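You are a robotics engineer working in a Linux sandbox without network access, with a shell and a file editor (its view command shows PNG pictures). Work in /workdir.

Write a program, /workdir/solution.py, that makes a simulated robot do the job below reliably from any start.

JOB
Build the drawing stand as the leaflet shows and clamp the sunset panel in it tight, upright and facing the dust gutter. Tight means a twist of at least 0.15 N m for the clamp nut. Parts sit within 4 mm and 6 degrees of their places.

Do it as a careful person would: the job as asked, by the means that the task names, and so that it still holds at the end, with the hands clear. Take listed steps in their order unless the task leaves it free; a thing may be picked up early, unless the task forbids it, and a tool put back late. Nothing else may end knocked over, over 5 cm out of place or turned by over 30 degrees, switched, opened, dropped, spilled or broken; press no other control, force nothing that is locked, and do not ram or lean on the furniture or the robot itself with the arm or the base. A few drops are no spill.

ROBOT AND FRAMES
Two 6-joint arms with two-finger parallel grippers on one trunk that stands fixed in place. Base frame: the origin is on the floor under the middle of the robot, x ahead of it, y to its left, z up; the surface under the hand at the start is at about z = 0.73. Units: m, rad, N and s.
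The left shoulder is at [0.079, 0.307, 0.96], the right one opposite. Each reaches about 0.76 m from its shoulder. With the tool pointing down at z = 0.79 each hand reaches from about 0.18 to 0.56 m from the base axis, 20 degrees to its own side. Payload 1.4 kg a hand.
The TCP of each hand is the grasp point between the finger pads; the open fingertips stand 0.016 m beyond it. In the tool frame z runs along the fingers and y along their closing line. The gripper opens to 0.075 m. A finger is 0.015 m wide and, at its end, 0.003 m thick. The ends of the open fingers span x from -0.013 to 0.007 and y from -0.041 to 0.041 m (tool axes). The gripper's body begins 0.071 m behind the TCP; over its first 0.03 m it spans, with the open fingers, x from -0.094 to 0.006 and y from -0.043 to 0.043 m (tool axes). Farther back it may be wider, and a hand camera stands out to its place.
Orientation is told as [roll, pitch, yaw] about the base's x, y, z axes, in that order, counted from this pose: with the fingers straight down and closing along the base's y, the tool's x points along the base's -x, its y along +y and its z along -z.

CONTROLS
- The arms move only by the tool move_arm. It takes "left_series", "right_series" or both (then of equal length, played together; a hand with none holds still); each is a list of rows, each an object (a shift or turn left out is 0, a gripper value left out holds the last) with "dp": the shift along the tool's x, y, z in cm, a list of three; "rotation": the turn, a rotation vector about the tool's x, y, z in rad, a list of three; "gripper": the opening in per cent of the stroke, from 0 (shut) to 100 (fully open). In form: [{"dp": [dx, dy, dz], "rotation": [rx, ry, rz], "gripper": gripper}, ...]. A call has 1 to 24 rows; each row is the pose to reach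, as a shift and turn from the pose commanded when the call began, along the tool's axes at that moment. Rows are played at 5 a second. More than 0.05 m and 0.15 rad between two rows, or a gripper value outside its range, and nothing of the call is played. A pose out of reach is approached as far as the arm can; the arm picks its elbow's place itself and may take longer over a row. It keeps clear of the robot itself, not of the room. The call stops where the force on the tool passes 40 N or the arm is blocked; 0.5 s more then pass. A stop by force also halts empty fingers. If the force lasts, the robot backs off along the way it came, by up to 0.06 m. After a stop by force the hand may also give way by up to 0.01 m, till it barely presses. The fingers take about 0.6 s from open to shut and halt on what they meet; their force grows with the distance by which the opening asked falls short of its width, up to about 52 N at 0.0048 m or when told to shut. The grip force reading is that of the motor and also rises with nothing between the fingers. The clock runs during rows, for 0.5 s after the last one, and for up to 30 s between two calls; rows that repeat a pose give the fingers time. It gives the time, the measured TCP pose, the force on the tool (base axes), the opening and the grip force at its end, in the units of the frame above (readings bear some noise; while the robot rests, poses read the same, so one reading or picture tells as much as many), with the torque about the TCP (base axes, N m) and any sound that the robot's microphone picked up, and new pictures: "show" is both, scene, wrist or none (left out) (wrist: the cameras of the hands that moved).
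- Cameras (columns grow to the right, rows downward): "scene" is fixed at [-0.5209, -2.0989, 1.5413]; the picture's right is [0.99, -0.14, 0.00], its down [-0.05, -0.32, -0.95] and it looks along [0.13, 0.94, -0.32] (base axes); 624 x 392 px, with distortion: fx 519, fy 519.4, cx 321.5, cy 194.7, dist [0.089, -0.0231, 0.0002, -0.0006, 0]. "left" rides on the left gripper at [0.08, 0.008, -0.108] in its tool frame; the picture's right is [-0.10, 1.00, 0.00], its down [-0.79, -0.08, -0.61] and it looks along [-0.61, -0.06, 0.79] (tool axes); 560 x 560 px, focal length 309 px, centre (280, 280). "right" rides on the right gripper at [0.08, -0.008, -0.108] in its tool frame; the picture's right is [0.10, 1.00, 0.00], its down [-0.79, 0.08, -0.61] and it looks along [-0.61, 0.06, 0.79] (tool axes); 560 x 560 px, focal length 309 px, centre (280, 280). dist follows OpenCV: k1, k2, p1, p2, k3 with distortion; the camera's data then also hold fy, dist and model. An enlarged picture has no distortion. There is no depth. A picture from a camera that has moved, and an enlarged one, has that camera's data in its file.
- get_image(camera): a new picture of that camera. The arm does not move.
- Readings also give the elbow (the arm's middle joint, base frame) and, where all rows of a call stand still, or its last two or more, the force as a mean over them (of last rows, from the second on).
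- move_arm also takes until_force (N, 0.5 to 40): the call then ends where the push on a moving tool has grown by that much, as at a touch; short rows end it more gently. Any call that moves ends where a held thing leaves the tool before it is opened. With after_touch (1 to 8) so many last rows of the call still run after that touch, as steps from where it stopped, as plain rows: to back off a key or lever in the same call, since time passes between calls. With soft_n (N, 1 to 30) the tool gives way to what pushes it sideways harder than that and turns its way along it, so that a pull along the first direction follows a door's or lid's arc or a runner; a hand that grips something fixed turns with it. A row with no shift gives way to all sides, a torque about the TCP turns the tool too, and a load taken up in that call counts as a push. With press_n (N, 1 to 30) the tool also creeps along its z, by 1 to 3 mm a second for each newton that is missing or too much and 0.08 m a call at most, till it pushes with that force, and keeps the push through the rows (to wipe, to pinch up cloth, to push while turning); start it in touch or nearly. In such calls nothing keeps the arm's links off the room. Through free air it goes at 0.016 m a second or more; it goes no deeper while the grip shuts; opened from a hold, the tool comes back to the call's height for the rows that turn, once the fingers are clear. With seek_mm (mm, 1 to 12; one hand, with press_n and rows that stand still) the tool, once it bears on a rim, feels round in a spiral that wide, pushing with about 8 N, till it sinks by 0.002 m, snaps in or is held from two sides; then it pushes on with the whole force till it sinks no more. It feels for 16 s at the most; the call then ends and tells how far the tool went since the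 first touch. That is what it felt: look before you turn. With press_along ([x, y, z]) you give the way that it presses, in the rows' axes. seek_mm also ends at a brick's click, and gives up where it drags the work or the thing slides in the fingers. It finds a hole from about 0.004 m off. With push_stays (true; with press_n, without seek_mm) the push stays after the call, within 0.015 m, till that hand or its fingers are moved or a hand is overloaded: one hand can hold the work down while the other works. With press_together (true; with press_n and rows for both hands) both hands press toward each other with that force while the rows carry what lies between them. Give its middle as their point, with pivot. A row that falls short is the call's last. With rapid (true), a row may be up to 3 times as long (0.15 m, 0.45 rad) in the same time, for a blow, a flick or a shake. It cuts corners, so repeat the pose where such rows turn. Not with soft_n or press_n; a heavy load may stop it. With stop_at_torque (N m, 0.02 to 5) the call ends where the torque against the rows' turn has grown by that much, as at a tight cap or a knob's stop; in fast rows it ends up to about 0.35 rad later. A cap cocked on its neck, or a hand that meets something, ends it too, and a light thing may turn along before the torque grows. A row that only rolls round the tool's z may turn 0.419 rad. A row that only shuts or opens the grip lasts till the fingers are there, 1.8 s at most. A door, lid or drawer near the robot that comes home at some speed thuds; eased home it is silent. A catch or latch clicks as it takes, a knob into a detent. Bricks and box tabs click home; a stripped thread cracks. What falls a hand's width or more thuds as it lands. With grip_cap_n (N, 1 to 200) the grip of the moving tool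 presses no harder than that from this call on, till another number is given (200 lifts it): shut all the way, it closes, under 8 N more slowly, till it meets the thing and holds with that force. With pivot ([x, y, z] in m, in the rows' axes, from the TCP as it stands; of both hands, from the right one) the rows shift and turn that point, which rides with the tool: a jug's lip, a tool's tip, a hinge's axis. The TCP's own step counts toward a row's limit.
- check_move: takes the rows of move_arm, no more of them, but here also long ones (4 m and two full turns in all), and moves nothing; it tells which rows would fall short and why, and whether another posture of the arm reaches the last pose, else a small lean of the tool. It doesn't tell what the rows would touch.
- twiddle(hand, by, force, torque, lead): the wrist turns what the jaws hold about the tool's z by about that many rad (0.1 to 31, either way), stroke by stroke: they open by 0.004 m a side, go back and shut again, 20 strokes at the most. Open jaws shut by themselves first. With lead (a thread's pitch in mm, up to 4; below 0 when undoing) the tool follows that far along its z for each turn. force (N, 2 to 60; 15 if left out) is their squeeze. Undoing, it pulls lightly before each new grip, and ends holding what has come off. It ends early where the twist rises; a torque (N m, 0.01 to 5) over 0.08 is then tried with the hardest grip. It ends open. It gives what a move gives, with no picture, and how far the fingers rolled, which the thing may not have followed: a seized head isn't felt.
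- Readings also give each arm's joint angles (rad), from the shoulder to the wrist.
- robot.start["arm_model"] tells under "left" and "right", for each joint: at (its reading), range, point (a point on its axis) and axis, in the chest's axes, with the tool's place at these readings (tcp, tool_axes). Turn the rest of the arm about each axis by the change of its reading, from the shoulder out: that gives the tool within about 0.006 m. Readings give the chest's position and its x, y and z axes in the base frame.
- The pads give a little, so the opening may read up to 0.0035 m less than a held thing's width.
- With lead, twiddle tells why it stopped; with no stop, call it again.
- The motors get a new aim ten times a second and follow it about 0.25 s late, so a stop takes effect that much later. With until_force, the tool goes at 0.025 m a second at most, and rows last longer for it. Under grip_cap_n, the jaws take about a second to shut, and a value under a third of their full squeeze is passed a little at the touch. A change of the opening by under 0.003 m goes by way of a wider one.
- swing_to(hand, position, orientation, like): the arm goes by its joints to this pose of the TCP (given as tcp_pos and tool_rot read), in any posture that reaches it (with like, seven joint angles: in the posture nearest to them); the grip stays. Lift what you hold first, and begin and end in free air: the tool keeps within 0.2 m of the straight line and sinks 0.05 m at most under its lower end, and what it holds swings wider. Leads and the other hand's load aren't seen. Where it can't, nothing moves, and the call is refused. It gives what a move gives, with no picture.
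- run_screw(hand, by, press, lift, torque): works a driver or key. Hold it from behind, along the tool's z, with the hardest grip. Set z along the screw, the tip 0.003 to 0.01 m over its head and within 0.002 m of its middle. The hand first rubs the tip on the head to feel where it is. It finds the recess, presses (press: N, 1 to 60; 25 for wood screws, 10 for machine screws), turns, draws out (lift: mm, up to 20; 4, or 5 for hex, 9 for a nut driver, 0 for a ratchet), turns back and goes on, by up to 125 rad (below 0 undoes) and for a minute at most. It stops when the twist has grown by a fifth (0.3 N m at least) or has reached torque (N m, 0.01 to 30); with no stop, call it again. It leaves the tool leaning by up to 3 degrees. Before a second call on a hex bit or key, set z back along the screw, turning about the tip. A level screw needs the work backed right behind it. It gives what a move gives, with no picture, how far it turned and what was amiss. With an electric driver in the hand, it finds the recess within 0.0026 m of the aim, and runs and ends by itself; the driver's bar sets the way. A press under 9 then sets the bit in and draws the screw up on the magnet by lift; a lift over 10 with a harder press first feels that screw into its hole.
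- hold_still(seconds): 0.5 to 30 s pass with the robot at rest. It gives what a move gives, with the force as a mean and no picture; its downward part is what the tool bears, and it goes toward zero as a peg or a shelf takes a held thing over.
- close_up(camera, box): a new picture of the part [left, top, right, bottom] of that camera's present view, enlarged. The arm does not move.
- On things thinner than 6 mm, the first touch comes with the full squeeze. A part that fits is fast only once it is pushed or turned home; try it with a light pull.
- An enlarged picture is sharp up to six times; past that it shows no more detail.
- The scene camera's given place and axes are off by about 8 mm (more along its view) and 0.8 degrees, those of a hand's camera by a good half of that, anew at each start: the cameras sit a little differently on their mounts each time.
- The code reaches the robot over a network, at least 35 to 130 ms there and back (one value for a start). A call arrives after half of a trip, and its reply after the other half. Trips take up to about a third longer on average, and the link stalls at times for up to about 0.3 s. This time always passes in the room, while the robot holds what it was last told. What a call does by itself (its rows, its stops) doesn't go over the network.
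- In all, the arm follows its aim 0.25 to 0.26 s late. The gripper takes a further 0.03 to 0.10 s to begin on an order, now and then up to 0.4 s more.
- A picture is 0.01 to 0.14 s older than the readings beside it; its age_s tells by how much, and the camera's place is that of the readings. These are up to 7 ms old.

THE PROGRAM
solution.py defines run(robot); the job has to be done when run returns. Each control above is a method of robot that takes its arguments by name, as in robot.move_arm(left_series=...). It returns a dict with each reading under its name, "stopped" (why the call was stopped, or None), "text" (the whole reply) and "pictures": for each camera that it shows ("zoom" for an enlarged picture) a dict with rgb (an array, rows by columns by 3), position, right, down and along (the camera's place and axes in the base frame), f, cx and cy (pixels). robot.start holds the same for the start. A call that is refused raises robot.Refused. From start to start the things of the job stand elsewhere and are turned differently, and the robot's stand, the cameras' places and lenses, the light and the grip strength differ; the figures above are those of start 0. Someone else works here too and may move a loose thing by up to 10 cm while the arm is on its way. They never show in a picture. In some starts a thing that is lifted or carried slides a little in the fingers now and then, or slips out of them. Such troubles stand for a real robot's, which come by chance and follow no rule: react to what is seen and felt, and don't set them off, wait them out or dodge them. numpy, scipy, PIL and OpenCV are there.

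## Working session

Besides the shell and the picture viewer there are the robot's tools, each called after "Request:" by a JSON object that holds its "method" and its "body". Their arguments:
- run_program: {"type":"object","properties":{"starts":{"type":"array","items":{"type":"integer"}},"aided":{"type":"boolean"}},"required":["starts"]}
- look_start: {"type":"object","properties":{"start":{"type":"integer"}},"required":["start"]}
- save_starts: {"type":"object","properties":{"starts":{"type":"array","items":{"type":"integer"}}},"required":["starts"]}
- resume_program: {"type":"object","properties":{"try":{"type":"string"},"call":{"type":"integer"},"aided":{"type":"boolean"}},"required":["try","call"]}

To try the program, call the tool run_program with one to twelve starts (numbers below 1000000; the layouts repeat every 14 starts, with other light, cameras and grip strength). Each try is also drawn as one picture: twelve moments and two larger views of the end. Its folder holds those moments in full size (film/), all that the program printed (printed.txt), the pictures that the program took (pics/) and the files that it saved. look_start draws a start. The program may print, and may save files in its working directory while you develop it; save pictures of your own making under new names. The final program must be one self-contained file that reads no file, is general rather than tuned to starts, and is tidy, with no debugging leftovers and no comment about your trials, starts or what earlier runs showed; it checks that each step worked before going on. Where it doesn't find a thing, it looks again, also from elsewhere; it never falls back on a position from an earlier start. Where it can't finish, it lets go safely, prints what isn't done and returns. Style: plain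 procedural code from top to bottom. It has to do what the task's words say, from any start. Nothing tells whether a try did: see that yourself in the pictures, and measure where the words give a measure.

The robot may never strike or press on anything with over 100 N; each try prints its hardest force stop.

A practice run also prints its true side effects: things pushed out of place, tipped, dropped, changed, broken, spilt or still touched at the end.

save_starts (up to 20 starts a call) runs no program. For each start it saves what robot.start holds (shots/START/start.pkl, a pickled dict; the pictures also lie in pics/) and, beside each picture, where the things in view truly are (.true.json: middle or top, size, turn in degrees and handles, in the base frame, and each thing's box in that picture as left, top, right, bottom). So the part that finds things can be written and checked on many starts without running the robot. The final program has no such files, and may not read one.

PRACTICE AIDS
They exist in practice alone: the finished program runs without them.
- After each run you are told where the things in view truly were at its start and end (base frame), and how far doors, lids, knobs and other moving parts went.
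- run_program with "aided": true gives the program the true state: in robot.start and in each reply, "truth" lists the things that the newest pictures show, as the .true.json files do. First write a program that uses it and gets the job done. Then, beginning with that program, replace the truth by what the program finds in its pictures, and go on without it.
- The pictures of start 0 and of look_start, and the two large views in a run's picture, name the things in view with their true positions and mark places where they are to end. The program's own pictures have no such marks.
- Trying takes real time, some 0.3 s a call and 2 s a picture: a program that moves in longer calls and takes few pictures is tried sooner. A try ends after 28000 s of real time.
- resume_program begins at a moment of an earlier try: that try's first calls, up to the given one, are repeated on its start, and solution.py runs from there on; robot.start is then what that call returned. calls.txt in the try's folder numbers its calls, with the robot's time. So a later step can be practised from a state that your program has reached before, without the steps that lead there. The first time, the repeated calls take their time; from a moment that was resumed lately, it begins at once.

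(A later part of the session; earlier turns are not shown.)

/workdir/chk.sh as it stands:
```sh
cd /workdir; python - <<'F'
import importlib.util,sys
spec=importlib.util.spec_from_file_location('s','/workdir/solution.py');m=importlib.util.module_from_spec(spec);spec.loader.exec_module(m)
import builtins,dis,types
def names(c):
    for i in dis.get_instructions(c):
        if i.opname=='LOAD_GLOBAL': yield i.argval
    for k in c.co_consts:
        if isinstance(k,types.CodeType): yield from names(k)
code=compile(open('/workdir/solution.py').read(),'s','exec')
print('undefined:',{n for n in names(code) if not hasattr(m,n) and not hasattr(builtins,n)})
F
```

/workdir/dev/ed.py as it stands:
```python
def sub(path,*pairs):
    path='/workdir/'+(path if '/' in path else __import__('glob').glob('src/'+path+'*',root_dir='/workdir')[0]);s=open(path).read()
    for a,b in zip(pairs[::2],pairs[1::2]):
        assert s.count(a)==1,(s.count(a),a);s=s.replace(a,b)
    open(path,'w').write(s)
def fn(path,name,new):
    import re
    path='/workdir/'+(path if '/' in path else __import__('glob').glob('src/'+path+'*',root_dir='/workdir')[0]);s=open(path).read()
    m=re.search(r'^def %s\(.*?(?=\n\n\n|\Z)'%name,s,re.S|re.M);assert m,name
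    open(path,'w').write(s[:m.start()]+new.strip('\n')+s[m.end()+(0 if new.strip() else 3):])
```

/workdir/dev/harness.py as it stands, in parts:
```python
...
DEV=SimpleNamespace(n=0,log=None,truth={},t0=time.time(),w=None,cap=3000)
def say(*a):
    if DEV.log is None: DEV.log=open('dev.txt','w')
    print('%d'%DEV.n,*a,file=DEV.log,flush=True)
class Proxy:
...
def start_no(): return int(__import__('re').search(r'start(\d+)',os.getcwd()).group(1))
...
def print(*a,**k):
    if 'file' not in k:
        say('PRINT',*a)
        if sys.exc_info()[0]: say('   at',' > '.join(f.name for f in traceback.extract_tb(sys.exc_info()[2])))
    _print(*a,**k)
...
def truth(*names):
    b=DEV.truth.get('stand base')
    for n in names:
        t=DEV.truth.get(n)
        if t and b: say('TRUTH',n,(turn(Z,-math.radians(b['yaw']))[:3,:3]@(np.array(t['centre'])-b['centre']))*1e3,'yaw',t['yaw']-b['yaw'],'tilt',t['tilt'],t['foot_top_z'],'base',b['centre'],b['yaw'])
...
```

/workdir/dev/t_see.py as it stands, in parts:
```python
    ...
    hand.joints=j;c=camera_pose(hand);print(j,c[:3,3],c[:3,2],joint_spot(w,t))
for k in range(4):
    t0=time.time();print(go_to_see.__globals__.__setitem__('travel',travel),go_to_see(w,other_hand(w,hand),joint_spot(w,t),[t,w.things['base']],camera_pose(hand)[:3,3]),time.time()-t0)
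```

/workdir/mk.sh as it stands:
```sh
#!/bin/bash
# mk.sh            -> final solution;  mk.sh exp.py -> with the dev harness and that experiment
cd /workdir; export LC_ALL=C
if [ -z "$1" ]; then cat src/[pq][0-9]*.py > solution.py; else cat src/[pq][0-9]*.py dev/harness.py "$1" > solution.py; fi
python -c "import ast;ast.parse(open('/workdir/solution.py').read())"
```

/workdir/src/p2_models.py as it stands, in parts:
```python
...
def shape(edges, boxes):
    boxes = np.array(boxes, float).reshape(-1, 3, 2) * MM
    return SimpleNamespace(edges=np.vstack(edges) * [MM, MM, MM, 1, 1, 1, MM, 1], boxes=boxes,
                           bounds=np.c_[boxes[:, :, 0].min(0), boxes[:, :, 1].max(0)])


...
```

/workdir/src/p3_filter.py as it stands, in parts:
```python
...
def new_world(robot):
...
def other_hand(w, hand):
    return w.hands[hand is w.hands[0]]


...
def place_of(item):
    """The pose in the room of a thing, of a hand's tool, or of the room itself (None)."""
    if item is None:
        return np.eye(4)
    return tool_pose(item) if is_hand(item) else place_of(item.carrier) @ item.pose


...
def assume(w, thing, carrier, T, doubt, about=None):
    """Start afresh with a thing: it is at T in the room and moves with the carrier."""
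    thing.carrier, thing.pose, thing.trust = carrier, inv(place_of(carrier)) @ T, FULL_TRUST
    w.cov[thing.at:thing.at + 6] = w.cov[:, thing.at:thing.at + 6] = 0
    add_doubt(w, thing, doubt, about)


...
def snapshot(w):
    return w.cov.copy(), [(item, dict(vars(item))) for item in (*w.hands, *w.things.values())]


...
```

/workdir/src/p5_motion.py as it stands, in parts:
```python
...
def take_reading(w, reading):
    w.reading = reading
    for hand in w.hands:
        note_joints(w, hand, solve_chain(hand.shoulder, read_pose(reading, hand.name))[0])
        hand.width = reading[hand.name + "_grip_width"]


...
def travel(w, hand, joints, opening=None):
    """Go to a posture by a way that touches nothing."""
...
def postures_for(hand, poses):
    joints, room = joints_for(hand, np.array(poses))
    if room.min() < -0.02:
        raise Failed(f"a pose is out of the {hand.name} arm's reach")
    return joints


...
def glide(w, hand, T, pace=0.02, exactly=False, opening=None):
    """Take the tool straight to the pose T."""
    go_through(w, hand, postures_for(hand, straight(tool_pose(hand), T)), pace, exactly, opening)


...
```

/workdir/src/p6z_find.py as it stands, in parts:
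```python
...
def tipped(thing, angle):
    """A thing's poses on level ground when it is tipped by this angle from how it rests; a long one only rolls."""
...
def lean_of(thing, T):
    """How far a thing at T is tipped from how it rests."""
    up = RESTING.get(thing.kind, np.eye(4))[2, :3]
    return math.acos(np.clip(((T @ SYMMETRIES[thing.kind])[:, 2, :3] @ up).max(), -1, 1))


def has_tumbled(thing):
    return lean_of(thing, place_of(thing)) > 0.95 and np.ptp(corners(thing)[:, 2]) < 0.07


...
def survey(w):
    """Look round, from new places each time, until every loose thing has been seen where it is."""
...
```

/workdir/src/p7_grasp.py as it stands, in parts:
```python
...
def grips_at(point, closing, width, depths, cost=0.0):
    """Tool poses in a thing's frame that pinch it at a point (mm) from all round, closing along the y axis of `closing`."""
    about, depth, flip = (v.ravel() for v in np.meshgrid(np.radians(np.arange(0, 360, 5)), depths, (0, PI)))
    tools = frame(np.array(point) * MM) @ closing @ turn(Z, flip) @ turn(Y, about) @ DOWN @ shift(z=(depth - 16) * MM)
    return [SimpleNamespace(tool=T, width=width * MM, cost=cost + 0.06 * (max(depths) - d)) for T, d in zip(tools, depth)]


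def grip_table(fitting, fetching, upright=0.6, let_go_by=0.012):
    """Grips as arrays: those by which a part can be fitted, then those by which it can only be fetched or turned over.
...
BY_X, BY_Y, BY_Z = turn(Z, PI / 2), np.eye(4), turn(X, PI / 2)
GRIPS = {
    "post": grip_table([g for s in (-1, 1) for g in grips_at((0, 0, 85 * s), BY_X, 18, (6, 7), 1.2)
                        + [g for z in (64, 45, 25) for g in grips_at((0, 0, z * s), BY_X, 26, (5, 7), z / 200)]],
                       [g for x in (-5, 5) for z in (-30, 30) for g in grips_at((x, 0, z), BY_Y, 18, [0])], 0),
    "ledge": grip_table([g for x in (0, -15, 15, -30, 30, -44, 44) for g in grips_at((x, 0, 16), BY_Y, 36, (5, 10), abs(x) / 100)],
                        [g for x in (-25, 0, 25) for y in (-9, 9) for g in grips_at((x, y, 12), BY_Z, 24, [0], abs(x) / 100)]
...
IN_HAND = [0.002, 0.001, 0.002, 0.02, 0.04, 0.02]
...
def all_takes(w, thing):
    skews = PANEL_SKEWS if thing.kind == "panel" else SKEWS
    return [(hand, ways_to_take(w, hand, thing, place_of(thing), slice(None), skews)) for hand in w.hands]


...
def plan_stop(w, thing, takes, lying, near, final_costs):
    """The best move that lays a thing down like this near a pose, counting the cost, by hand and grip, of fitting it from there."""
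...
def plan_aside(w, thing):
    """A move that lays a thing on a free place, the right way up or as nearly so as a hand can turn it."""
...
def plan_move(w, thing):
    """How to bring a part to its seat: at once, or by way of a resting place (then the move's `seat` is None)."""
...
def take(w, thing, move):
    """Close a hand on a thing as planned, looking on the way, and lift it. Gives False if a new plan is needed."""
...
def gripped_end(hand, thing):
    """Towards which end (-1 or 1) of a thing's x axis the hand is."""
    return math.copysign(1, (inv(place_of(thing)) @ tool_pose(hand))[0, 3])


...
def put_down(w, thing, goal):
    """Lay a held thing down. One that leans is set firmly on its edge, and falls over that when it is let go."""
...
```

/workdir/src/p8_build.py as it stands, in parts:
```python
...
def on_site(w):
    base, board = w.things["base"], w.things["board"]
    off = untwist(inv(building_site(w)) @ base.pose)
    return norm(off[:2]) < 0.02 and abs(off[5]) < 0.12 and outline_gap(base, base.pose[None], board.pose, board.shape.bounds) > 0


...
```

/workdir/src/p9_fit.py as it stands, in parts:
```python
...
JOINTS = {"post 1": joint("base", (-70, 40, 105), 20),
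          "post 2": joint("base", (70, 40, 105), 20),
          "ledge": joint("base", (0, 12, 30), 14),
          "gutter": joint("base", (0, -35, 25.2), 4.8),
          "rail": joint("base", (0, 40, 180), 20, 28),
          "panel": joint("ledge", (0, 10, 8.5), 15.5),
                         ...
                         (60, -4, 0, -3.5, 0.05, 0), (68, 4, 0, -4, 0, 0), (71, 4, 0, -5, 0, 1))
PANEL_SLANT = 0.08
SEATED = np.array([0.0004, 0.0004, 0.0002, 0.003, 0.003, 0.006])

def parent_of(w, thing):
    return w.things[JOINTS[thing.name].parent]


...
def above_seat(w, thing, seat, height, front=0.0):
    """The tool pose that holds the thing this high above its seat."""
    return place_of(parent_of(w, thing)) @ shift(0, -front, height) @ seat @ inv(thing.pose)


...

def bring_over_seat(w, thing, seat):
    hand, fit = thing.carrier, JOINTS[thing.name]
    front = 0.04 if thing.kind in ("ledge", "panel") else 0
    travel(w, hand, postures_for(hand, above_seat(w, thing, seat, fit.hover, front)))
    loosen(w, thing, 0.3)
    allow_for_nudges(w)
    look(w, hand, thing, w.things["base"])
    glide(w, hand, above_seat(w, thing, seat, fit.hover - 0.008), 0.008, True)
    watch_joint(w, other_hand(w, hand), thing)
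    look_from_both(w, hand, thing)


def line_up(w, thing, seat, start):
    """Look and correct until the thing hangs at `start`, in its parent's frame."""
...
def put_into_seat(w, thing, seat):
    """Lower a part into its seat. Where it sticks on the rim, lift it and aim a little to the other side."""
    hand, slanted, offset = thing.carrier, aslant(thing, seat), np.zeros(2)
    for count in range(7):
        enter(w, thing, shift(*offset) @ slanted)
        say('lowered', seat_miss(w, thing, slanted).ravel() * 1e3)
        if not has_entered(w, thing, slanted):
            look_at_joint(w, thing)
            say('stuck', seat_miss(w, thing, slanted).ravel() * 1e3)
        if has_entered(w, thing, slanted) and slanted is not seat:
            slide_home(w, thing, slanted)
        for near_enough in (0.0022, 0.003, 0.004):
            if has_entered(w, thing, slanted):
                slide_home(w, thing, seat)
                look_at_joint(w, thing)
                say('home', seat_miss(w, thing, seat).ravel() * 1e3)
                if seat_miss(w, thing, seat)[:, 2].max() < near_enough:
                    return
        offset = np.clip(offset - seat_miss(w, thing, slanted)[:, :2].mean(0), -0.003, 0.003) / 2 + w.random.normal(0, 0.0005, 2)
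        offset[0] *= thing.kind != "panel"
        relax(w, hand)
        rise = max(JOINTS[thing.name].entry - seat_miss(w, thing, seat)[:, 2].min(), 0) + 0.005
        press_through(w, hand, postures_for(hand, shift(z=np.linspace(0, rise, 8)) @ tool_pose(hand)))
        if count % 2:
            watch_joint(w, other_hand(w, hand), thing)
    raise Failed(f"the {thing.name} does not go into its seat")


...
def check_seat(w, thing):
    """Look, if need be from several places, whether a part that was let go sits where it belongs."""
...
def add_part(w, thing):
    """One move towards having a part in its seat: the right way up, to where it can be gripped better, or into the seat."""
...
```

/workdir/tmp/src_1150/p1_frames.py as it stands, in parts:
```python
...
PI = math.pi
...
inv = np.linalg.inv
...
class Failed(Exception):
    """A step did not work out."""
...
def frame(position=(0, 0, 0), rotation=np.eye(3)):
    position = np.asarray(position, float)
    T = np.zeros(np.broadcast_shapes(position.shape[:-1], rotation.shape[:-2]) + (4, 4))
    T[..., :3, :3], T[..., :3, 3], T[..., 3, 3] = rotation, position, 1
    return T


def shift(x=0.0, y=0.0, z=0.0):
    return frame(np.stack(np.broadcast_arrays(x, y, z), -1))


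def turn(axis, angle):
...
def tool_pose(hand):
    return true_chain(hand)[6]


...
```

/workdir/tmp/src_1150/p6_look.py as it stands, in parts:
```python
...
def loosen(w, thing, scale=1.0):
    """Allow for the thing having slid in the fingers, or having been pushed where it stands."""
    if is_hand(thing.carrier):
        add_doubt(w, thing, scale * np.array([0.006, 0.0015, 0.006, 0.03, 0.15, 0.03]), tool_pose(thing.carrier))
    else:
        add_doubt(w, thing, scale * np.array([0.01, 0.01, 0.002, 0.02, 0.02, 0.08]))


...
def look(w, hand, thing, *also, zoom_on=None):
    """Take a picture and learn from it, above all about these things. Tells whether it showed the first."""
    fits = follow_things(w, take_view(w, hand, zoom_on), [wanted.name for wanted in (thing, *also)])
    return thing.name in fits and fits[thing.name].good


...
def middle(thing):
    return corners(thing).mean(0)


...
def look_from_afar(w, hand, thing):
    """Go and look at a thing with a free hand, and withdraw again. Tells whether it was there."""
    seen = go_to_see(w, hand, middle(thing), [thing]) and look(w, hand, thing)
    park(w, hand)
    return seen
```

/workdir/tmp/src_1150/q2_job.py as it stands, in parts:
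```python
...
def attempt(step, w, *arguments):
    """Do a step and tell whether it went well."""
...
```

```bash
cd /workdir/dev; export OMP_NUM_THREADS=1; python - <<'E'
from ed import *
sub('p9','def bring_over_seat(','''def droop(thing):
    """How far (rad) the free end of a held panel has swung down in the fingers."""
    grip = GRIPS[thing.kind].tools[thing.moves[-1].grip]
    return (grip @ thing.pose)[2, 0] * np.sign(grip[0, 3]) if thing.kind == "panel" else 0.0


def level_panel(w, panel, seat):
    """Push a drooping panel level again on the ledge's top, in front of the groove."""
    hand, grip = panel.carrier, GRIPS["panel"].tools[panel.moves[-1].grip]
    level = frame((inv(panel.pose) @ shift(z=0.008))[:3, 3], grip[:3, :3]) @ shift(z=-0.008)
    tool = place_of(parent_of(w, panel)) @ shift(0, -0.01, JOINTS["panel"].entry - 0.001) @ seat @ level
    travel(w, hand, postures_for(hand, shift(z=0.02 + 0.18 * droop(panel)) @ tool))
    look(w, hand, panel, w.things["base"])
    glide(w, hand, tool, 0.003)
    assume(w, panel, hand, tool_pose(hand) @ inv(level), IN_HAND, tool_pose(hand))
    glide(w, hand, shift(z=0.02) @ tool, 0.005)


def bring_over_seat(''','''else 0
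    travel(w, hand, postures_for(hand, above_seat(w, thing, seat, fit.hover, front)))
''','''else 0
    if droop(thing) > MOST_DROOP:
        level_panel(w, thing, seat)
    travel(w, hand, postures_for(hand, above_seat(w, thing, seat, fit.hover, front)))
''','''    look(w, hand, thing, w.things["base"])
    glide(w, hand, above''','''    look(w, hand, thing, w.things["base"])
    if thing.kind == "panel":
        loosen(w, thing, 0.6)
        look_from_afar(w, other_hand(w, hand), thing)
    if droop(thing) > MOST_DROOP:
        raise Failed("the panel has swung down in the fingers")
    glide(w, hand, above''','PANEL_SLANT = 0.08\n','PANEL_SLANT, MOST_DROOP = 0.08, 0.09\n')
E
cat > e6.py <<'E'
TN={'base':'stand base','rail':'head rail','ledge':'grooved ledge','gutter':'dust gutter','clamp':'panel clamp','nut':'clamp nut','post 1':'stand post','post 2':'stand post','panel':'sunset panel'}
def show(w,t):
    tt=DEV.truth.get(TN[t.name]);say('EST',t.name,middle(t)*1e3,'lean %.2f'%lean_of(t,place_of(t)),'x',place_of(t)[:3,0],'z',place_of(t)[:3,2],'trust %.1f'%t.trust,'TRUE',tt and {k:tt[k] for k in('centre','yaw','tilt','foot_top_z')})
def experiment(robot):
    w=new_world(Proxy(robot));survey(w);s=start_no()
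    if s in(1,3):
        for name,ang in {1:[('ledge',1.15),('rail',1.1)],3:[('gutter',1.3),('post 1',1.15),('ledge',1.2)]}[s]:
            t=w.things[name]
            try:
                tk=all_takes(w,t);nf=np.full((2,len(GRIPS[t.kind].costs)),np.inf)
                m=min([plan_stop(w,t,tk,shift(z=dz)@ly,t.pose,nf) for dz in(0,) for ly in tipped(t,ang)],key=lambda m:m.cost)
                if not np.isfinite(m.cost): m=min([plan_stop(w,t,tk,shift(z=.004)@ly,t.pose,nf) for ly in tipped(t,ang)],key=lambda m:m.cost);m.goal=shift(z=-.003)@m.goal
                take(w,t,m);put_down(w,t,m.goal)
                for k in range(3):
                    attempt(survey,w);show(w,t)
                    if not has_tumbled(t) or k==2 or t.trust<0: break
                    for _ in range(2):
                        m=plan_aside(w,t);say('LEAN',lean_of(t,m.goal))
                        if take(w,t,m): put_down(w,t,m.goal);break
            except (Failed,AttributeError) as e: print('FAILED',e);attempt(empty_hands,w)
            if time.time()-DEV.t0>900: break
        return
    while not on_site(w): attempt(place_base,w)
    L,P=w.things['ledge'],w.things['panel']
    while L.carrier is None: add_part(w,L)
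    check_seat(w,L);m=plan_move(w,P);take(w,P,m);h=m.hand
    for cap in (6,3,2,1.2):
        glide(w,h,shift(z=.012)@tool_pose(h),.01) if cap==6 else 0
    travel(w,h,postures_for(h,above_seat(w,P,m.seat,.09,.03)))
    for cap in (20,14,10,7,5,3):
        for c in (cap,200): take_reading(w,w.robot.move_arm(**{h.name+'_series':[{'gripper':0}]*2},grip_cap_n=c))
        st=snapshot(w);loosen(w,P);look_from_afar(w,other_hand(w,h),P);d=droop(P);say('DROOP',cap,d);show(w,P)
        if d>.15: break
    P.pose=dict(st[1][[i for i,x in enumerate(st[1]) if x[0] is P][0]][1])['pose']
    for k in range(3):
        ok=attempt(add_part,w,P);show(w,P)
        if ok: break
        say('DROOP',droop(P))
    check_seat(w,P);show(w,P)
E
cd ..; ./mk.sh dev/e6.py; ./chk.sh
```

```text
undefined: set()
```

Request:
{"method": "run_program", "body": {"starts": [1,3,2,5], "aided": true}}

```text
start 1: the program ran to its end; ended at 220 s after 111 calls; force stops 0; side effects: none; picture: runs/050_start1/film.png
truly, at the start (base frame, m): stand base middle [0.349, 0.023, 0.759], turned -19.0 degrees; stand post middle [0.417, -0.225, 0.748], turned -180.0 degrees; stand post middle [0.473, -0.225, 0.748], turned -180.0 degrees; head rail middle [0.26, -0.277, 0.753], turned 66.0 degrees; grooved ledge middle [0.457, 0.285, 0.751], turned -70.0 degrees; dust gutter middle [0.324, 0.285, 0.74], turned -67.0 degrees; sunset panel middle [0.609, -0.175, 0.829], turned -90.0 degrees; panel clamp middle [0.568, 0.24, 0.75], turned 57.0 degrees; clamp nut middle [0.622, -0.422, 0.737], turned 62.0 degrees; drawing board middle [0.632, 0.025, 0.734], turned -90.0 degrees; slotted block middle [0.607, -0.175, 0.753], turned -90.0 degrees
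truly, at the end (base frame, m): stand base middle [0.349, 0.023, 0.759], turned -19.0 degrees; stand post middle [0.417, -0.225, 0.748], turned -180.0 degrees; stand post middle [0.473, -0.225, 0.748], turned -180.0 degrees; head rail middle [0.288, -0.448, 0.753], turned 179.0 degrees; grooved ledge middle [0.457, 0.285, 0.751], turned -70.0 degrees; dust gutter middle [0.324, 0.285, 0.74], turned -67.0 degrees; sunset panel middle [0.609, -0.175, 0.829], turned -90.0 degrees; panel clamp middle [0.568, 0.24, 0.75], turned 57.0 degrees; clamp nut middle [0.622, -0.422, 0.737], turned 62.0 degrees; press nut middle [0.435, 0.45, 0.737], turned -90.0 degrees; rammer middle [0.502, 0.433, 0.756], turned -90.0 degrees; press nut middle [0.435, 0.52, 0.737], turned -90.0 degrees; rammer middle [0.502, 0.485, 0.756], turned -90.0 degrees; rammer middle [0.502, 0.537, 0.756], turned -90.0 degrees; rammer middle [0.548, 0.459, 0.756], turned -90.0 degrees; rammer holder middle [0.525, 0.485, 0.74], turned -90.0 degrees
FAILED 'types.SimpleNamespace' object has no attribute 'goal'

start 3: the program ran to its end; ended at 32 s after 26 calls; force stops 0; side effects: none; picture: runs/050_start3/film.png
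truly, at the start (base frame, m): stand base middle [0.423, 0.033, 0.76], turned 3.0 degrees; stand post middle [0.467, -0.175, 0.748], turned -180.0 degrees; stand post middle [0.523, -0.175, 0.748], turned -180.0 degrees; head rail middle [0.579, -0.175, 0.762], turned -90.0 degrees; grooved ledge middle [0.529, 0.35, 0.751], turned -102.0 degrees; dust gutter middle [0.259, 0.29, 0.74], turned -88.0 degrees; sunset panel middle [0.659, -0.125, 0.829], turned -90.0 degrees; panel clamp middle [0.644, 0.346, 0.75], turned -143.0 degrees; clamp nut middle [0.288, -0.126, 0.737], turned -16.0 degrees
truly, at the end (base frame, m): stand base middle [0.423, 0.033, 0.76], turned 3.0 degrees; stand post middle [0.467, -0.175, 0.748], turned -180.0 degrees; stand post middle [0.523, -0.175, 0.748], turned -180.0 degrees; head rail middle [0.579, -0.175, 0.762], turned -90.0 degrees; grooved ledge middle [0.529, 0.35, 0.751], turned -102.0 degrees; dust gutter middle [0.259, 0.29, 0.74], turned -88.0 degrees; sunset panel middle [0.659, -0.125, 0.829], turned -90.0 degrees; panel clamp middle [0.644, 0.346, 0.75], turned -143.0 degrees; clamp nut middle [0.288, -0.126, 0.737], turned -16.0 degrees; press nut middle [0.485, 0.5, 0.737], turned -90.0 degrees; rammer middle [0.552, 0.483, 0.756], turned -90.0 degrees; press nut middle [0.485, 0.57, 0.737], turned -90.0 degrees; rammer middle [0.552, 0.535, 0.756], turned -90.0 degrees
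FAILED 'types.SimpleNamespace' object has no attribute 'goal'
FAILED 'types.SimpleNamespace' object has no attribute 'goal'
FAILED 'types.SimpleNamespace' object has no attribute 'goal'

start 2: the program ran to its end; ended at 326 s after 170 calls; force stops 0; side effects: te panel is still touched; picture: runs/050_start2/film.png
truly, at the start (base frame, m): stand base middle [0.433, 0.075, 0.761], turned 81.0 degrees; stand post middle [0.419, -0.185, 0.748], turned 180.0 degrees; stand post middle [0.475, -0.185, 0.748], turned 180.0 degrees; head rail middle [0.613, -0.32, 0.761], turned -30.0 degrees; grooved ledge middle [0.604, 0.166, 0.751], turned -70.0 degrees; dust gutter middle [0.547, 0.378, 0.749], turned -25.0 degrees; sunset panel middle [0.611, -0.135, 0.829], turned -90.0 degrees; panel clamp middle [0.38, 0.276, 0.746], turned 112.0 degrees; clamp nut middle [0.339, -0.134, 0.737], turned 119.0 degrees; drawing board middle [0.634, 0.065, 0.734], turned -90.0 degrees; slotted block middle [0.609, -0.135, 0.753], turned -90.0 degrees
truly, at the end (base frame, m): stand base middle [0.316, -0.098, 0.752], turned -92.0 degrees; stand post middle [0.419, -0.185, 0.748], turned 180.0 degrees; stand post middle [0.475, -0.185, 0.748], turned 180.0 degrees; head rail middle [0.613, -0.32, 0.761], turned -30.0 degrees; grooved ledge middle [0.327, -0.098, 0.772], turned -92.0 degrees; dust gutter middle [0.547, 0.378, 0.749], turned -25.0 degrees; sunset panel middle [0.301, -0.095, 0.87], turned -91.0 degrees; panel clamp middle [0.38, 0.276, 0.746], turned 112.0 degrees; clamp nut middle [0.325, -0.27, 0.737], turned 98.0 degrees; slotted block middle [0.61, -0.136, 0.753], turned -87.0 degrees; drawing board middle [0.634, 0.065, 0.734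], turned -90.0 degrees
Trouble: the panel has swung down in the fingers
Trouble: the panel has swung down in the fingers
Trouble: the panel has swung down in the fingers
Traceback (most recent call last):
  File "solution.py", line 2406, in run
    try: experiment(robot)
         ~~~~~~~~~~^^^^^^^
  File "solution.py", line 2447, in experiment
    check_seat(w,P);show(w,P)
    ~~~~~~~~~~^^^^^
  File "solution.py", line 2177, in check_seat
    raise Failed(f"the {thing.name} did not stay in its seat")
<run_path>.Failed: the panel did not stay in its seat

start 5: the program ran to its end; ended at 379 s after 197 calls; force stops 0; side effects: none; picture: runs/050_start5/film.png
truly, at the start (base frame, m): stand base middle [0.376, -0.084, 0.76], turned 179.0 degrees; stand post middle [0.417, -0.325, 0.748], turned -180.0 degrees; stand post middle [0.473, -0.325, 0.748], turned -180.0 degrees; head rail middle [0.262, -0.266, 0.753], turned -132.0 degrees; grooved ledge middle [0.353, 0.112, 0.748], turned -132.0 degrees; dust gutter middle [0.495, 0.185, 0.749], turned -90.0 degrees; sunset panel middle [0.609, -0.275, 0.829], turned -90.0 degrees; panel clamp middle [0.579, 0.082, 0.75], turned -58.0 degrees; clamp nut middle [0.536, -0.441, 0.746], turned -33.0 degrees; slotted block middle [0.607, -0.275, 0.753], turned -90.0 degrees; press nut middle [0.435, 0.35, 0.737], turned -90.0 degrees; drawing board middle [0.632, -0.075, 0.734], turned -90.0 degrees; rammer middle [0.502, 0.333, 0.756], turned -90.0 degrees
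truly, at the end (base frame, m): stand base middle [0.311, -0.095, 0.752], turned -93.0 degrees; stand post middle [0.417, -0.325, 0.748], turned 180.0 degrees; stand post middle [0.473, -0.325, 0.748], turned 180.0 degrees; head rail middle [0.25, -0.312, 0.753], turned 120.0 degrees; grooved ledge middle [0.322, -0.096, 0.772], turned -93.0 degrees; dust gutter middle [0.495, 0.185, 0.749], turned -90.0 degrees; sunset panel middle [0.332, -0.096, 0.85], turned -92.0 degrees; panel clamp middle [0.579, 0.082, 0.75], turned -58.0 degrees; clamp nut middle [0.536, -0.441, 0.746], turned -33.0 degrees; slotted block middle [0.582, -0.273, 0.753], turned -107.0 degrees; drawing board middle [0.632, -0.075, 0.734], turned -90.0 degrees
```

```bash
cd /workdir; for s in 1 2 5; do echo == $s; grep -E "TAKE (panel|rail)|DROOP|LEAN|EST|PRINT|END|home|released" runs/050_start$s/dev.txt | sed -E "s/'//g; s/x \[.*trust/trust/" | cut -c1-170; done; awk '$1>=132' runs/050_start2/dev.txt | grep -v EST| sed -E 's/ !?(board|block|post.|rail|clamp|nut|gutter) [0-9,\/]+//g' | cut -c1-120 | head -56
```

```text
== 1
26 PRINT FAILED types.SimpleNamespace object has no attribute goal
26 TAKE rail left [   3.9   -0.    42.6 1074.5   -0.  2952.1] skew 0.00 cost 27.4 [ 285.  -360.   739.8]
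67 EST rail [ 270.5 -333.7  741.8] lean 1.63 trust 0.5 TRUE {centre: [0.272, -0.331, 0.741], yaw: 29.0, tilt: 90, foot_top_z: [0.73, 0.752]}
67 LEAN 0.0
67 TAKE rail right [    0.      9.     44.3  -748.6  -748.6 -1438. ] skew 0.30 cost 26.4 [ 285. -450.  730.]
111 EST rail [ 286.  -450.1  754.8] lean 0.01 trust 0.5 TRUE {centre: [0.288, -0.448, 0.753], yaw: 179.0, tilt: 0, foot_top_z: [0.73, 0.777]}
111 END real 353s cpu 95
== 2
106 home [-0.4 -0.3  0.3 -0.4 -0.3  0.5 -0.4 -0.2  0.3 -0.4 -0.2  0.4]
110 released True [-0.5 -0.1  0.3 -0.4 -0.1  0.2 -0.5 -0.4  0.3 -0.4 -0.4  0.1]
110 TAKE panel left [  -87.9     0.     86.4     0.  -1396.3     0. ] skew 0.10 cost 0.5 True
128 DROOP 20 0.006896293679660267
128 EST panel [309.8 -97.1 940.6] lean 0.02 trust 0.5 TRUE {centre: [0.309, -0.096, 0.939], yaw: -90.0, tilt: 1, foot_top_z: [0.856, 1.021]}
133 DROOP 14 0.007294655572807577
133 EST panel [308.1 -95.9 940.1] lean 0.01 trust 0.5 TRUE {centre: [0.308, -0.096, 0.938], yaw: -90.0, tilt: 1, foot_top_z: [0.855, 1.021]}
138 DROOP 10 0.29296998677722963
138 EST panel [308.1 -89.6 917.3] lean 0.30 trust 0.5 TRUE {centre: [0.309, -0.09, 0.915], yaw: -90.0, tilt: 17, foot_top_z: [0.811, 1.02]}
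143 PRINT Trouble: the panel has swung down in the fingers
143 EST panel [298.3 -89.6 865.3] lean 0.28 trust 0.5 TRUE {centre: [0.299, -0.089, 0.863], yaw: -91.0, tilt: 16, foot_top_z: [0.76, 0.967]}
143 DROOP 0.28819835471713356
153 PRINT Trouble: the panel has swung down in the fingers
153 EST panel [298.1 -94.9 872.9] lean 0.11 trust 0.5 TRUE {centre: [0.299, -0.095, 0.871], yaw: -91.0, tilt: 7, foot_top_z: [0.779, 0.962]}
153 DROOP 0.09075225842004682
162 PRINT Trouble: the panel has swung down in the fingers
162 EST panel [302.6 -99.7 874.2] lean 0.12 trust 0.5 TRUE {centre: [0.302, -0.095, 0.87], yaw: -91.0, tilt: 6, foot_top_z: [0.78, 0.961]}
162 DROOP 0.11191486862666924
164 released True [ -7.8 -38.5  35.6  -8.  -38.5  35.6  -9.3 -34.7  12.7  -9.5 -34.7  12.7]
167 released True [-10.3 -39.8  31.9 -10.4 -39.8  31.9 -11.3 -35.1  12.8 -11.5 -35.1  12.8]
170 released True [-10.6 -39.1  31.7 -10.7 -39.1  31.6 -11.6 -35.6  12.6 -11.7 -35.6  12.6]
170 END real 528s cpu 99
== 5
41 TAKE rail right [  -1.6    0.    19.8 -410.1    0.  3114.7] skew 0.00 cost 21.7 [ 250. -315.  730.]
126 home [-0.3 -0.   0.5 -0.4 -0.   0.5 -0.3  0.5  0.2 -0.4  0.5  0.2]
130 released True [-0.2 -0.1  0.7 -0.3 -0.1  0.4 -0.2  0.5  0.2 -0.3  0.5 -0.1]
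130 TAKE panel right [  87.3   -0.    58.4 1688.    -0.  2649.6] skew 0.45 cost 1.8 True
148 DROOP 20 -0.014462562705641729
148 EST panel [ 300.6 -106.1  944.2] lean 0.01 trust 0.5 TRUE {centre: [0.304, -0.104, 0.94], yaw: -95.0, tilt: 1, foot_top_z: [0.858, 1.023]}
153 DROOP 14 -0.006351882695511702
153 EST panel [ 301.5 -105.5  942.4] lean 0.01 trust 0.5 TRUE {centre: [0.303, -0.104, 0.941], yaw: -95.0, tilt: 1, foot_top_z: [0.858, 1.023]}
158 DROOP 10 0.10263349958521344
158 EST panel [ 302.9 -102.9  933.5] lean 0.11 trust 0.5 TRUE {centre: [0.303, -0.102, 0.933], yaw: -95.0, tilt: 6, foot_top_z: [0.842, 1.024]}
163 DROOP 7 0.500523734821356
163 EST panel [ 301.9 -103.6  899.6] lean 0.52 trust 0.5 TRUE {centre: [0.302, -0.103, 0.899], yaw: -95.0, tilt: 30, foot_top_z: [0.783, 1.015]}
193 home [-0.8 -0.1 -0.1 -0.8 -0.1 -0.1 -0.8  0.2 -0.2 -0.8  0.2 -0.2]
195 EST panel [330.8 -97.6 850.9] lean 0.01 trust 0.5 TRUE {centre: [0.332, -0.096, 0.85], yaw: -92.0, tilt: 0, foot_top_z: [0.768, 0.931]}
197 released True [-0.7 -0.1 -0.6 -0.7 -0.1 -0.5 -0.7  0.4 -0.3 -0.7  0.4 -0.2]
197 EST panel [330.9 -97.1 850.6] lean 0.00 trust 0.5 TRUE {centre: [0.332, -0.096, 0.85], yaw: -92.0, tilt: 0, foot_top_z: [0.768, 0.931]}
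197 END real 601s cpu 90
132 LOOK r f309 ledge 100,90/1/74 panel 82,79/0/194
133  mv r9 p[ 276.7 -377.7 1069.1] F[ 1.9 -0.4  1.4] M[-0.01, 0.02, -0.06] w75.0 g0   
133 DROOP 14 0.007294655572807577
134  mv l2 p[312.9  -3.3 938.7] F[ 2.  -1.  -1.4] M[0.13, -0.01, -0.04] w6.1 g13 {'grip_cap_n': 10}  
135  mv l2 p[313.4  -3.5 939.2] F[-1.8  2.2 -1. ] M[0.07, -0.05, -0.03] w5.6 g57 {'grip_cap_n': 200}  
136  mv r11 p[ 187.1  -75.3 1045.7] F[0.1 1.3 1.7] M[-0.04, 0.04, 0.04] w75.0 g0   
137 LOOK r f309 panel 74,58/6/176
138  mv r10 p[ 278.2 -377.4 1067.4] F[-0.1  1.  -2. ] M[-0.03, -0.04, -0.03] w75.0 g0   
138 DROOP 10 0.29296998677722963
138  route 0.015 [945 890] 0.1s
139  mv l2 p[305.2  -2.7 885.9] F[-0.1  0.8  1.2] M[0.12, 0.03, 0.03] w5.6 g56   
140 LOOK l f309 panel 94,75/14/86 ledge 97,90/1/35
141  mv r10 p[ 215.5 -136.3  996.7] F[-1.3  1.1 -0.4] M[-0.03, -0.03, -0.05] w75.0 g0   
142 LOOK r f309 base 78,82/1/155 ledge 90,88/0/32 panel 81,71/7/195
143  mv r10 p[ 280.2 -377.5 1065.8] F[-1.4  1.1 -2.2] M[0.01, -0.02, -0.04] w75.0 g0   
143 PRINT Trouble: the panel has swung down in the fingers
143    at attempt > add_part > fit_part > bring_over_seat
143 DROOP 0.28819835471713356
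143  route 0.015 [891 931 942] 0.2s
144  mv l5 p[332.7  -4.4 937.1] F[-1.9  0.7 -0.5] M[0.09, -0.05, 0.05] w5.6 g56   
145 LOOK l f309 panel 91,60/1/72
146  mv l24 p[334.3  -7.2 886.3] F[-0.2  3.5  4.5] M[-0.39, 0.08, 0.03] w5.6 g55   
147  mv l4 p[334.4  -7.8 875.6] F[0.7 3.3 3.5] M[-0.4, 0.07, 0.0] w5.6 g56   
148  mv l4 p[333.6  -6.9 880.8] F[ 1.2 -1.1 -2.8] M[-0.28, -0.02, -0.06] w5.6 g56   
148  route 0.015 [885 891] 0.1s
149  mv l2 p[304.7  -4.3 880.2] F[ 2.1 -0.5 -2.7] M[0.11, -0.11, -0.01] w5.6 g56   
150 LOOK l f309 base 93,89/1/43 ledge 94,91/0/56 panel 93,66/1/59
151  mv r7 p[ 230.4 -120.5 1002.9] F[0.1 0.8 0.6] M[0.04, 0.01, 0.09] w75.0 g0   
152 LOOK r f309 base 77,80/1/150 ledge 90,88/1/33 panel 76,66/1/192
153  mv r8 p[ 279.9 -379.2 1070.8] F[-1.6  0.6 -3. ] M[-0.04, -0.05, -0.03] w75.0 g0   
153 PRINT Trouble: the panel has swung down in the fingers
153    at attempt > add_part > fit_part > bring_over_seat
153 DROOP 0.09075225842004682
153  route 0.015 [884 924 904] 0.2s
154  mv l5 p[330.4  -5.7 897.3] F[-3.5  0.6 -0.9] M[0.18, 0.04, 0.04] w5.6 g57   
155 LOOK l f309 panel 89,66/1/59
156  mv l12 p[336.5  -8.8 873.1] F[-0.8  1.5  3.9] M[-0.32, 0.05, -0.07] w5.6 g56   
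157  mv l4 p[334.7  -5.4 880.6] F[ 0.  -0.9 -3.2] M[-0.13, -0.02, -0.01] w5.6 g56   
157  route 0.015 [885 889] 0.1s
158  mv l2 p[307.8  -4.2 879.6] F[ 1.4 -0.6 -3. ] M[0.07, -0.04, -0.04] w5.6 g56   
159 LOOK l f309 base 95,86/1/46 ledge 83,79/0/48 panel 97,66/3/75
160  mv r11 p[ 200.7 -148.2  999.4] F[ 0.  -0.8  0.5] M[-0.02, -0.04, -0.01] w75.0 g0   
161 LOOK r f309 !ledge 34,27/0/41 !base 96,84/47/79 panel 70,63/20/195
162  mv r11 p[ 277.2 -380.5 1068. ] F[-0.5 -0.9 -0.6] M[-0.02, -0.01, -0.02] w75.0 g0   
162 PRINT Trouble: the panel has swung down in the fingers
162    at attempt > add_part > fit_part > bring_over_seat
162 DROOP 0.11191486862666924
163 LOOK l f309 panel 92,66/4/57 base 88,72/2/50 ledge 88,83/0/51
164 LOOK r f309 base 86,79/0/36
164 released True [ -7.8 -38.5  35.6  -8.  -38.5  35.6  -9.3 -34.7  12.7  -9.5 -34.7  12.7]
165  mv r9 p[ 178.6 -104.8  971.4] F[0.3 1.4 1.8] M[-0.05, 0.06, 0.04] w75.0 g0   
166 LOOK l f309 panel 89,66/0/57 base 87,72/0/49 ledge 83,75/0/49
167 LOOK r f559 panel 82,80/1/176 ledge 100,94/2/48
167 released True [-10.3 -39.8  31.9 -10.4 -39.8  31.9 -11.3 -35.1  12.8 -11.5 -35.1  12.8]
168  mv r7 p[230.2 -41.5 984.7] F[-1.  -2.1 -2.3] M[0.09, 0.03, -0.01] w75.0 g0   
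169 LOOK l f309 panel 93,66/2/60 base 95,91/0/44 ledge 86,75/0/50
```

```bash
cd /workdir/dev; export OMP_NUM_THREADS=1; python - <<'E'
from ed import *
fn('p9','level_panel','''
def level_panel(w, panel, seat):
    """Push a drooping panel level again on the ledge's top, in front of the groove. The wrist yields, so it turns farther."""
    hand, grip = panel.carrier, GRIPS["panel"].tools[panel.moves[-1].grip]
    level = frame((inv(panel.pose) @ shift(z=0.008))[:3, 3], grip[:3, :3]) @ shift(z=-0.008)
    tool = place_of(parent_of(w, panel)) @ shift(0, -0.01, JOINTS["panel"].entry + 0.003) @ aslant(panel, seat, -0.13) @ level
    travel(w, hand, postures_for(hand, shift(z=0.035 + 0.18 * droop(panel)) @ tool))
    look(w, hand, panel, w.things["base"])
    glide(w, hand, tool, 0.003)
    assume(w, panel, hand, tool_pose(hand) @ inv(level), IN_HAND, tool_pose(hand))
    glide(w, hand, shift(z=0.04) @ tool, 0.005)
''')
fn('p9','aslant','''
def aslant(panel, seat, angle):
    """The panel's seat with its free end raised by this angle."""
    end = gripped_end(panel.carrier, panel)
    corner = shift(end * panel.shape.bounds[0, 1])
    return seat @ corner @ turn(Y, end * angle) @ inv(corner)
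''')
sub('p9','PANEL_SLANT, MOST_DROOP = 0.08, 0.09','MOST_DROOP = 0.09','''    """Lower a part into its seat. Where it sticks on the rim, lift it and aim a little to the other side."""
    hand, slanted, offset = thing.carrier, aslant(thing, seat), np.zeros(2)
''','''    """Lower a part into its seat. Where it sticks on the rim, lift it and aim a little to the other side.

    The panel leads with its gripped corner; the groove then guides the rest.
    """
    hand, offset = thing.carrier, np.zeros(2)
    slanted = aslant(thing, seat, 0.08) if thing.kind == "panel" else seat
''')
sub('dev/e6.py',"    if s in(1,3):\n","""    if s in(1,3,4):
        G0=dict(GRIPS);G1=dict(ledge=grip_table(grips_at((0,0,16),BY_Y,36,[5]),grips_at((0,0,17),BY_Y,36,[0])),gutter=grip_table(grips_at((0,0,14),BY_Y,34,[5]),grips_at((0,0,15),BY_Y,34,[0])),post=grip_table(grips_at((0,0,0),BY_X,26,[5]),grips_at((0,4,0),BY_X,26,[0])+grips_at((0,-4,0),BY_X,26,[0])))
""","{1:[('ledge',1.15),('rail',1.1)],3:[('gutter',1.3),('post 1',1.15),('ledge',1.2)]}","{1:[('ledge',1.17),('post 1',1.12)],3:[('gutter',1.3),('post 1',1.12)],4:[('ledge',1.17)]}",
"                tk=all_takes","                GRIPS.update(G1);tk=all_takes",
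"                take(w,t,m);put_down(w,t,m.goal)\n","""                take(w,t,m);put_down(w,t,m.goal);GRIPS.update(G0);t.moves.clear()
                if s==4:
                    survey(w);show(w,t);tk=all_takes(w,t);nf=np.full((2,len(GRIPS[t.kind].costs)),np.inf)
                    m=min([plan_stop(w,t,tk,ly,t.pose,nf) for ly in tipped(t,PI-.4)],key=lambda m:m.cost);t.fell=False;take(w,t,m);put_down(w,t,m.goal)
""","for k in range(3):\n                    attempt(survey","for k in range(4):\n                    attempt(survey","k==2","k==3")
E
cd ..; ./mk.sh dev/e6.py; ./chk.sh
```

```text
undefined: set()
```

Request:
{"method": "run_program", "body": {"starts": [1,3,4,2], "aided": true}}

```text
start 1: the program ran to its end; ended at 359 s after 192 calls; force stops 0; side effects: none; picture: runs/051_start1/film.png
truly, at the start (base frame, m): stand base middle [0.349, 0.023, 0.759], turned -19.0 degrees; stand post middle [0.417, -0.225, 0.748], turned -180.0 degrees; stand post middle [0.473, -0.225, 0.748], turned -180.0 degrees; head rail middle [0.26, -0.277, 0.753], turned 66.0 degrees; grooved ledge middle [0.457, 0.285, 0.751], turned -70.0 degrees; dust gutter middle [0.324, 0.285, 0.74], turned -67.0 degrees; sunset panel middle [0.609, -0.175, 0.829], turned -90.0 degrees; panel clamp middle [0.568, 0.24, 0.75], turned 57.0 degrees; clamp nut middle [0.622, -0.422, 0.737], turned 62.0 degrees; drawing board middle [0.632, 0.025, 0.734], turned -90.0 degrees; slotted block middle [0.607, -0.175, 0.753], turned -90.0 degrees
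truly, at the end (base frame, m): stand base middle [0.349, 0.023, 0.759], turned -19.0 degrees; stand post middle [0.417, -0.225, 0.748], turned -180.0 degrees; stand post middle [0.356, -0.451, 0.739], turned -118.0 degrees; head rail middle [0.26, -0.277, 0.753], turned 66.0 degrees; grooved ledge middle [0.494, 0.27, 0.751], turned -120.0 degrees; dust gutter middle [0.324, 0.285, 0.74], turned -67.0 degrees; sunset panel middle [0.61, -0.175, 0.829], turned -90.0 degrees; panel clamp middle [0.568, 0.24, 0.75], turned 57.0 degrees; clamp nut middle [0.622, -0.422, 0.737], turned 62.0 degrees; press nut middle [0.435, 0.45, 0.737], turned -90.0 degrees; rammer middle [0.502, 0.433, 0.756], turned -90.0 degrees; press nut middle [0.435, 0.52, 0.737], turned -90.0 degrees; rammer middle [0.502, 0.485, 0.756], turned -90.0 degrees; rammer middle [0.502, 0.537, 0.756], turned -90.0 degrees; rammer middle [0.548, 0.459, 0.756], turned -90.0 degrees; rammer holder middle [0.525, 0.485, 0.74], turned -90.0 degrees
FAILED no hand can take the ledge where it lies

start 3: the program ran to its end; ended at 121 s after 67 calls; force stops 0; side effects: none; picture: runs/051_start3/film.png
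truly, at the start (base frame, m): stand base middle [0.423, 0.033, 0.76], turned 3.0 degrees; stand post middle [0.467, -0.175, 0.748], turned -180.0 degrees; stand post middle [0.523, -0.175, 0.748], turned -180.0 degrees; head rail middle [0.579, -0.175, 0.762], turned -90.0 degrees; grooved ledge middle [0.529, 0.35, 0.751], turned -102.0 degrees; dust gutter middle [0.259, 0.29, 0.74], turned -88.0 degrees; sunset panel middle [0.659, -0.125, 0.829], turned -90.0 degrees; panel clamp middle [0.644, 0.346, 0.75], turned -143.0 degrees; clamp nut middle [0.288, -0.126, 0.737], turned -16.0 degrees
truly, at the end (base frame, m): stand base middle [0.423, 0.033, 0.76], turned 3.0 degrees; stand post middle [0.467, -0.175, 0.748], turned -180.0 degrees; stand post middle [0.431, -0.309, 0.739], turned -120.0 degrees; head rail middle [0.579, -0.175, 0.762], turned -90.0 degrees; grooved ledge middle [0.529, 0.35, 0.751], turned -102.0 degrees; dust gutter middle [0.259, 0.29, 0.74], turned -88.0 degrees; sunset panel middle [0.659, -0.125, 0.829], turned -90.0 degrees; panel clamp middle [0.644, 0.346, 0.75], turned -143.0 degrees; clamp nut middle [0.288, -0.126, 0.737], turned -16.0 degrees; press nut middle [0.485, 0.5, 0.737], turned -90.0 degrees; rammer middle [0.552, 0.483, 0.756], turned -90.0 degrees; press nut middle [0.485, 0.57, 0.737], turned -90.0 degrees; rammer middle [0.552, 0.535, 0.756], turned -90.0 degrees
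FAILED 'types.SimpleNamespace' object has no attribute 'goal'

start 4: the program ran to its end; ended at 124 s after 68 calls; force stops 0; side effects: none; picture: runs/051_start4/film.png
truly, at the start (base frame, m): stand base middle [0.354, 0.014, 0.76], turned -39.0 degrees; stand post middle [0.417, -0.238, 0.748], turned -178.0 degrees; stand post middle [0.473, -0.236, 0.748], turned -178.0 degrees; head rail middle [0.645, -0.397, 0.759], turned -38.0 degrees; grooved ledge middle [0.352, 0.265, 0.75], turned -50.0 degrees; dust gutter middle [0.474, 0.275, 0.749], turned -88.0 degrees; sunset panel middle [0.607, -0.18, 0.829], turned -88.0 degrees; panel clamp middle [0.552, 0.324, 0.75], turned 161.0 degrees; clamp nut middle [0.621, -0.024, 0.746], turned -118.0 degrees; slotted block middle [0.605, -0.18, 0.753], turned -88.0 degrees; drawing board middle [0.621, 0.021, 0.734], turned -88.0 degrees; drawing stand leaflet middle [0.75, 0.146, 0.872], turned -88.0 degrees
truly, at the end (base frame, m): stand base middle [0.354, 0.014, 0.76], turned -39.0 degrees; stand post middle [0.417, -0.238, 0.748], turned -178.0 degrees; stand post middle [0.473, -0.236, 0.748], turned -178.0 degrees; head rail middle [0.645, -0.397, 0.759], turned -38.0 degrees; grooved ledge middle [0.254, 0.395, 0.742], turned 30.0 degrees; dust gutter middle [0.474, 0.275, 0.749], turned -88.0 degrees; sunset panel middle [0.607, -0.18, 0.829], turned -88.0 degrees; panel clamp middle [0.552, 0.324, 0.75], turned 161.0 degrees; clamp nut middle [0.621, -0.024, 0.746], turned -118.0 degrees; press nut middle [0.435, 0.5, 0.737], turned -90.0 degrees; rammer middle [0.502, 0.483, 0.756], turned -90.0 degrees; rammer middle [0.502, 0.535, 0.756], turned -90.0 degrees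; press nut middle [0.435, 0.57, 0.737], turned -90.0 degrees; rammer middle [0.548, 0.509, 0.756], turned -90.0 degrees; rammer middle [0.502, 0.587, 0.756], turned -90.0 degrees; rammer holder middle [0.525, 0.535, 0.74], turned -90.0 degrees
FAILED 'types.SimpleNamespace' object has no attribute 'hand'

start 2: the program ran to its end; ended at 374 s after 196 calls; force stops 0; side effects: none; picture: runs/051_start2/film.png
truly, at the start (base frame, m): stand base middle [0.433, 0.075, 0.761], turned 81.0 degrees; stand post middle [0.419, -0.185, 0.748], turned 180.0 degrees; stand post middle [0.475, -0.185, 0.748], turned 180.0 degrees; head rail middle [0.613, -0.32, 0.761], turned -30.0 degrees; grooved ledge middle [0.604, 0.166, 0.751], turned -70.0 degrees; dust gutter middle [0.547, 0.378, 0.749], turned -25.0 degrees; sunset panel middle [0.611, -0.135, 0.829], turned -90.0 degrees; panel clamp middle [0.38, 0.276, 0.746], turned 112.0 degrees; clamp nut middle [0.339, -0.134, 0.737], turned 119.0 degrees; drawing board middle [0.634, 0.065, 0.734], turned -90.0 degrees; slotted block middle [0.609, -0.135, 0.753], turned -90.0 degrees
truly, at the end (base frame, m): stand base middle [0.316, -0.099, 0.752], turned -91.0 degrees; stand post middle [0.419, -0.185, 0.748], turned 180.0 degrees; stand post middle [0.475, -0.185, 0.748], turned 180.0 degrees; head rail middle [0.613, -0.32, 0.761], turned -30.0 degrees; grooved ledge middle [0.328, -0.099, 0.772], turned -91.0 degrees; dust gutter middle [0.547, 0.378, 0.749], turned -25.0 degrees; sunset panel middle [0.338, -0.101, 0.85], turned -91.0 degrees; panel clamp middle [0.38, 0.276, 0.746], turned 112.0 degrees; clamp nut middle [0.359, -0.267, 0.737], turned -59.0 degrees; drawing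 board middle [0.634, 0.065, 0.734], turned -90.0 degrees; slotted block middle [0.609, -0.136, 0.753], turned -87.0 degrees
Trouble: the panel has swung down in the fingers
```

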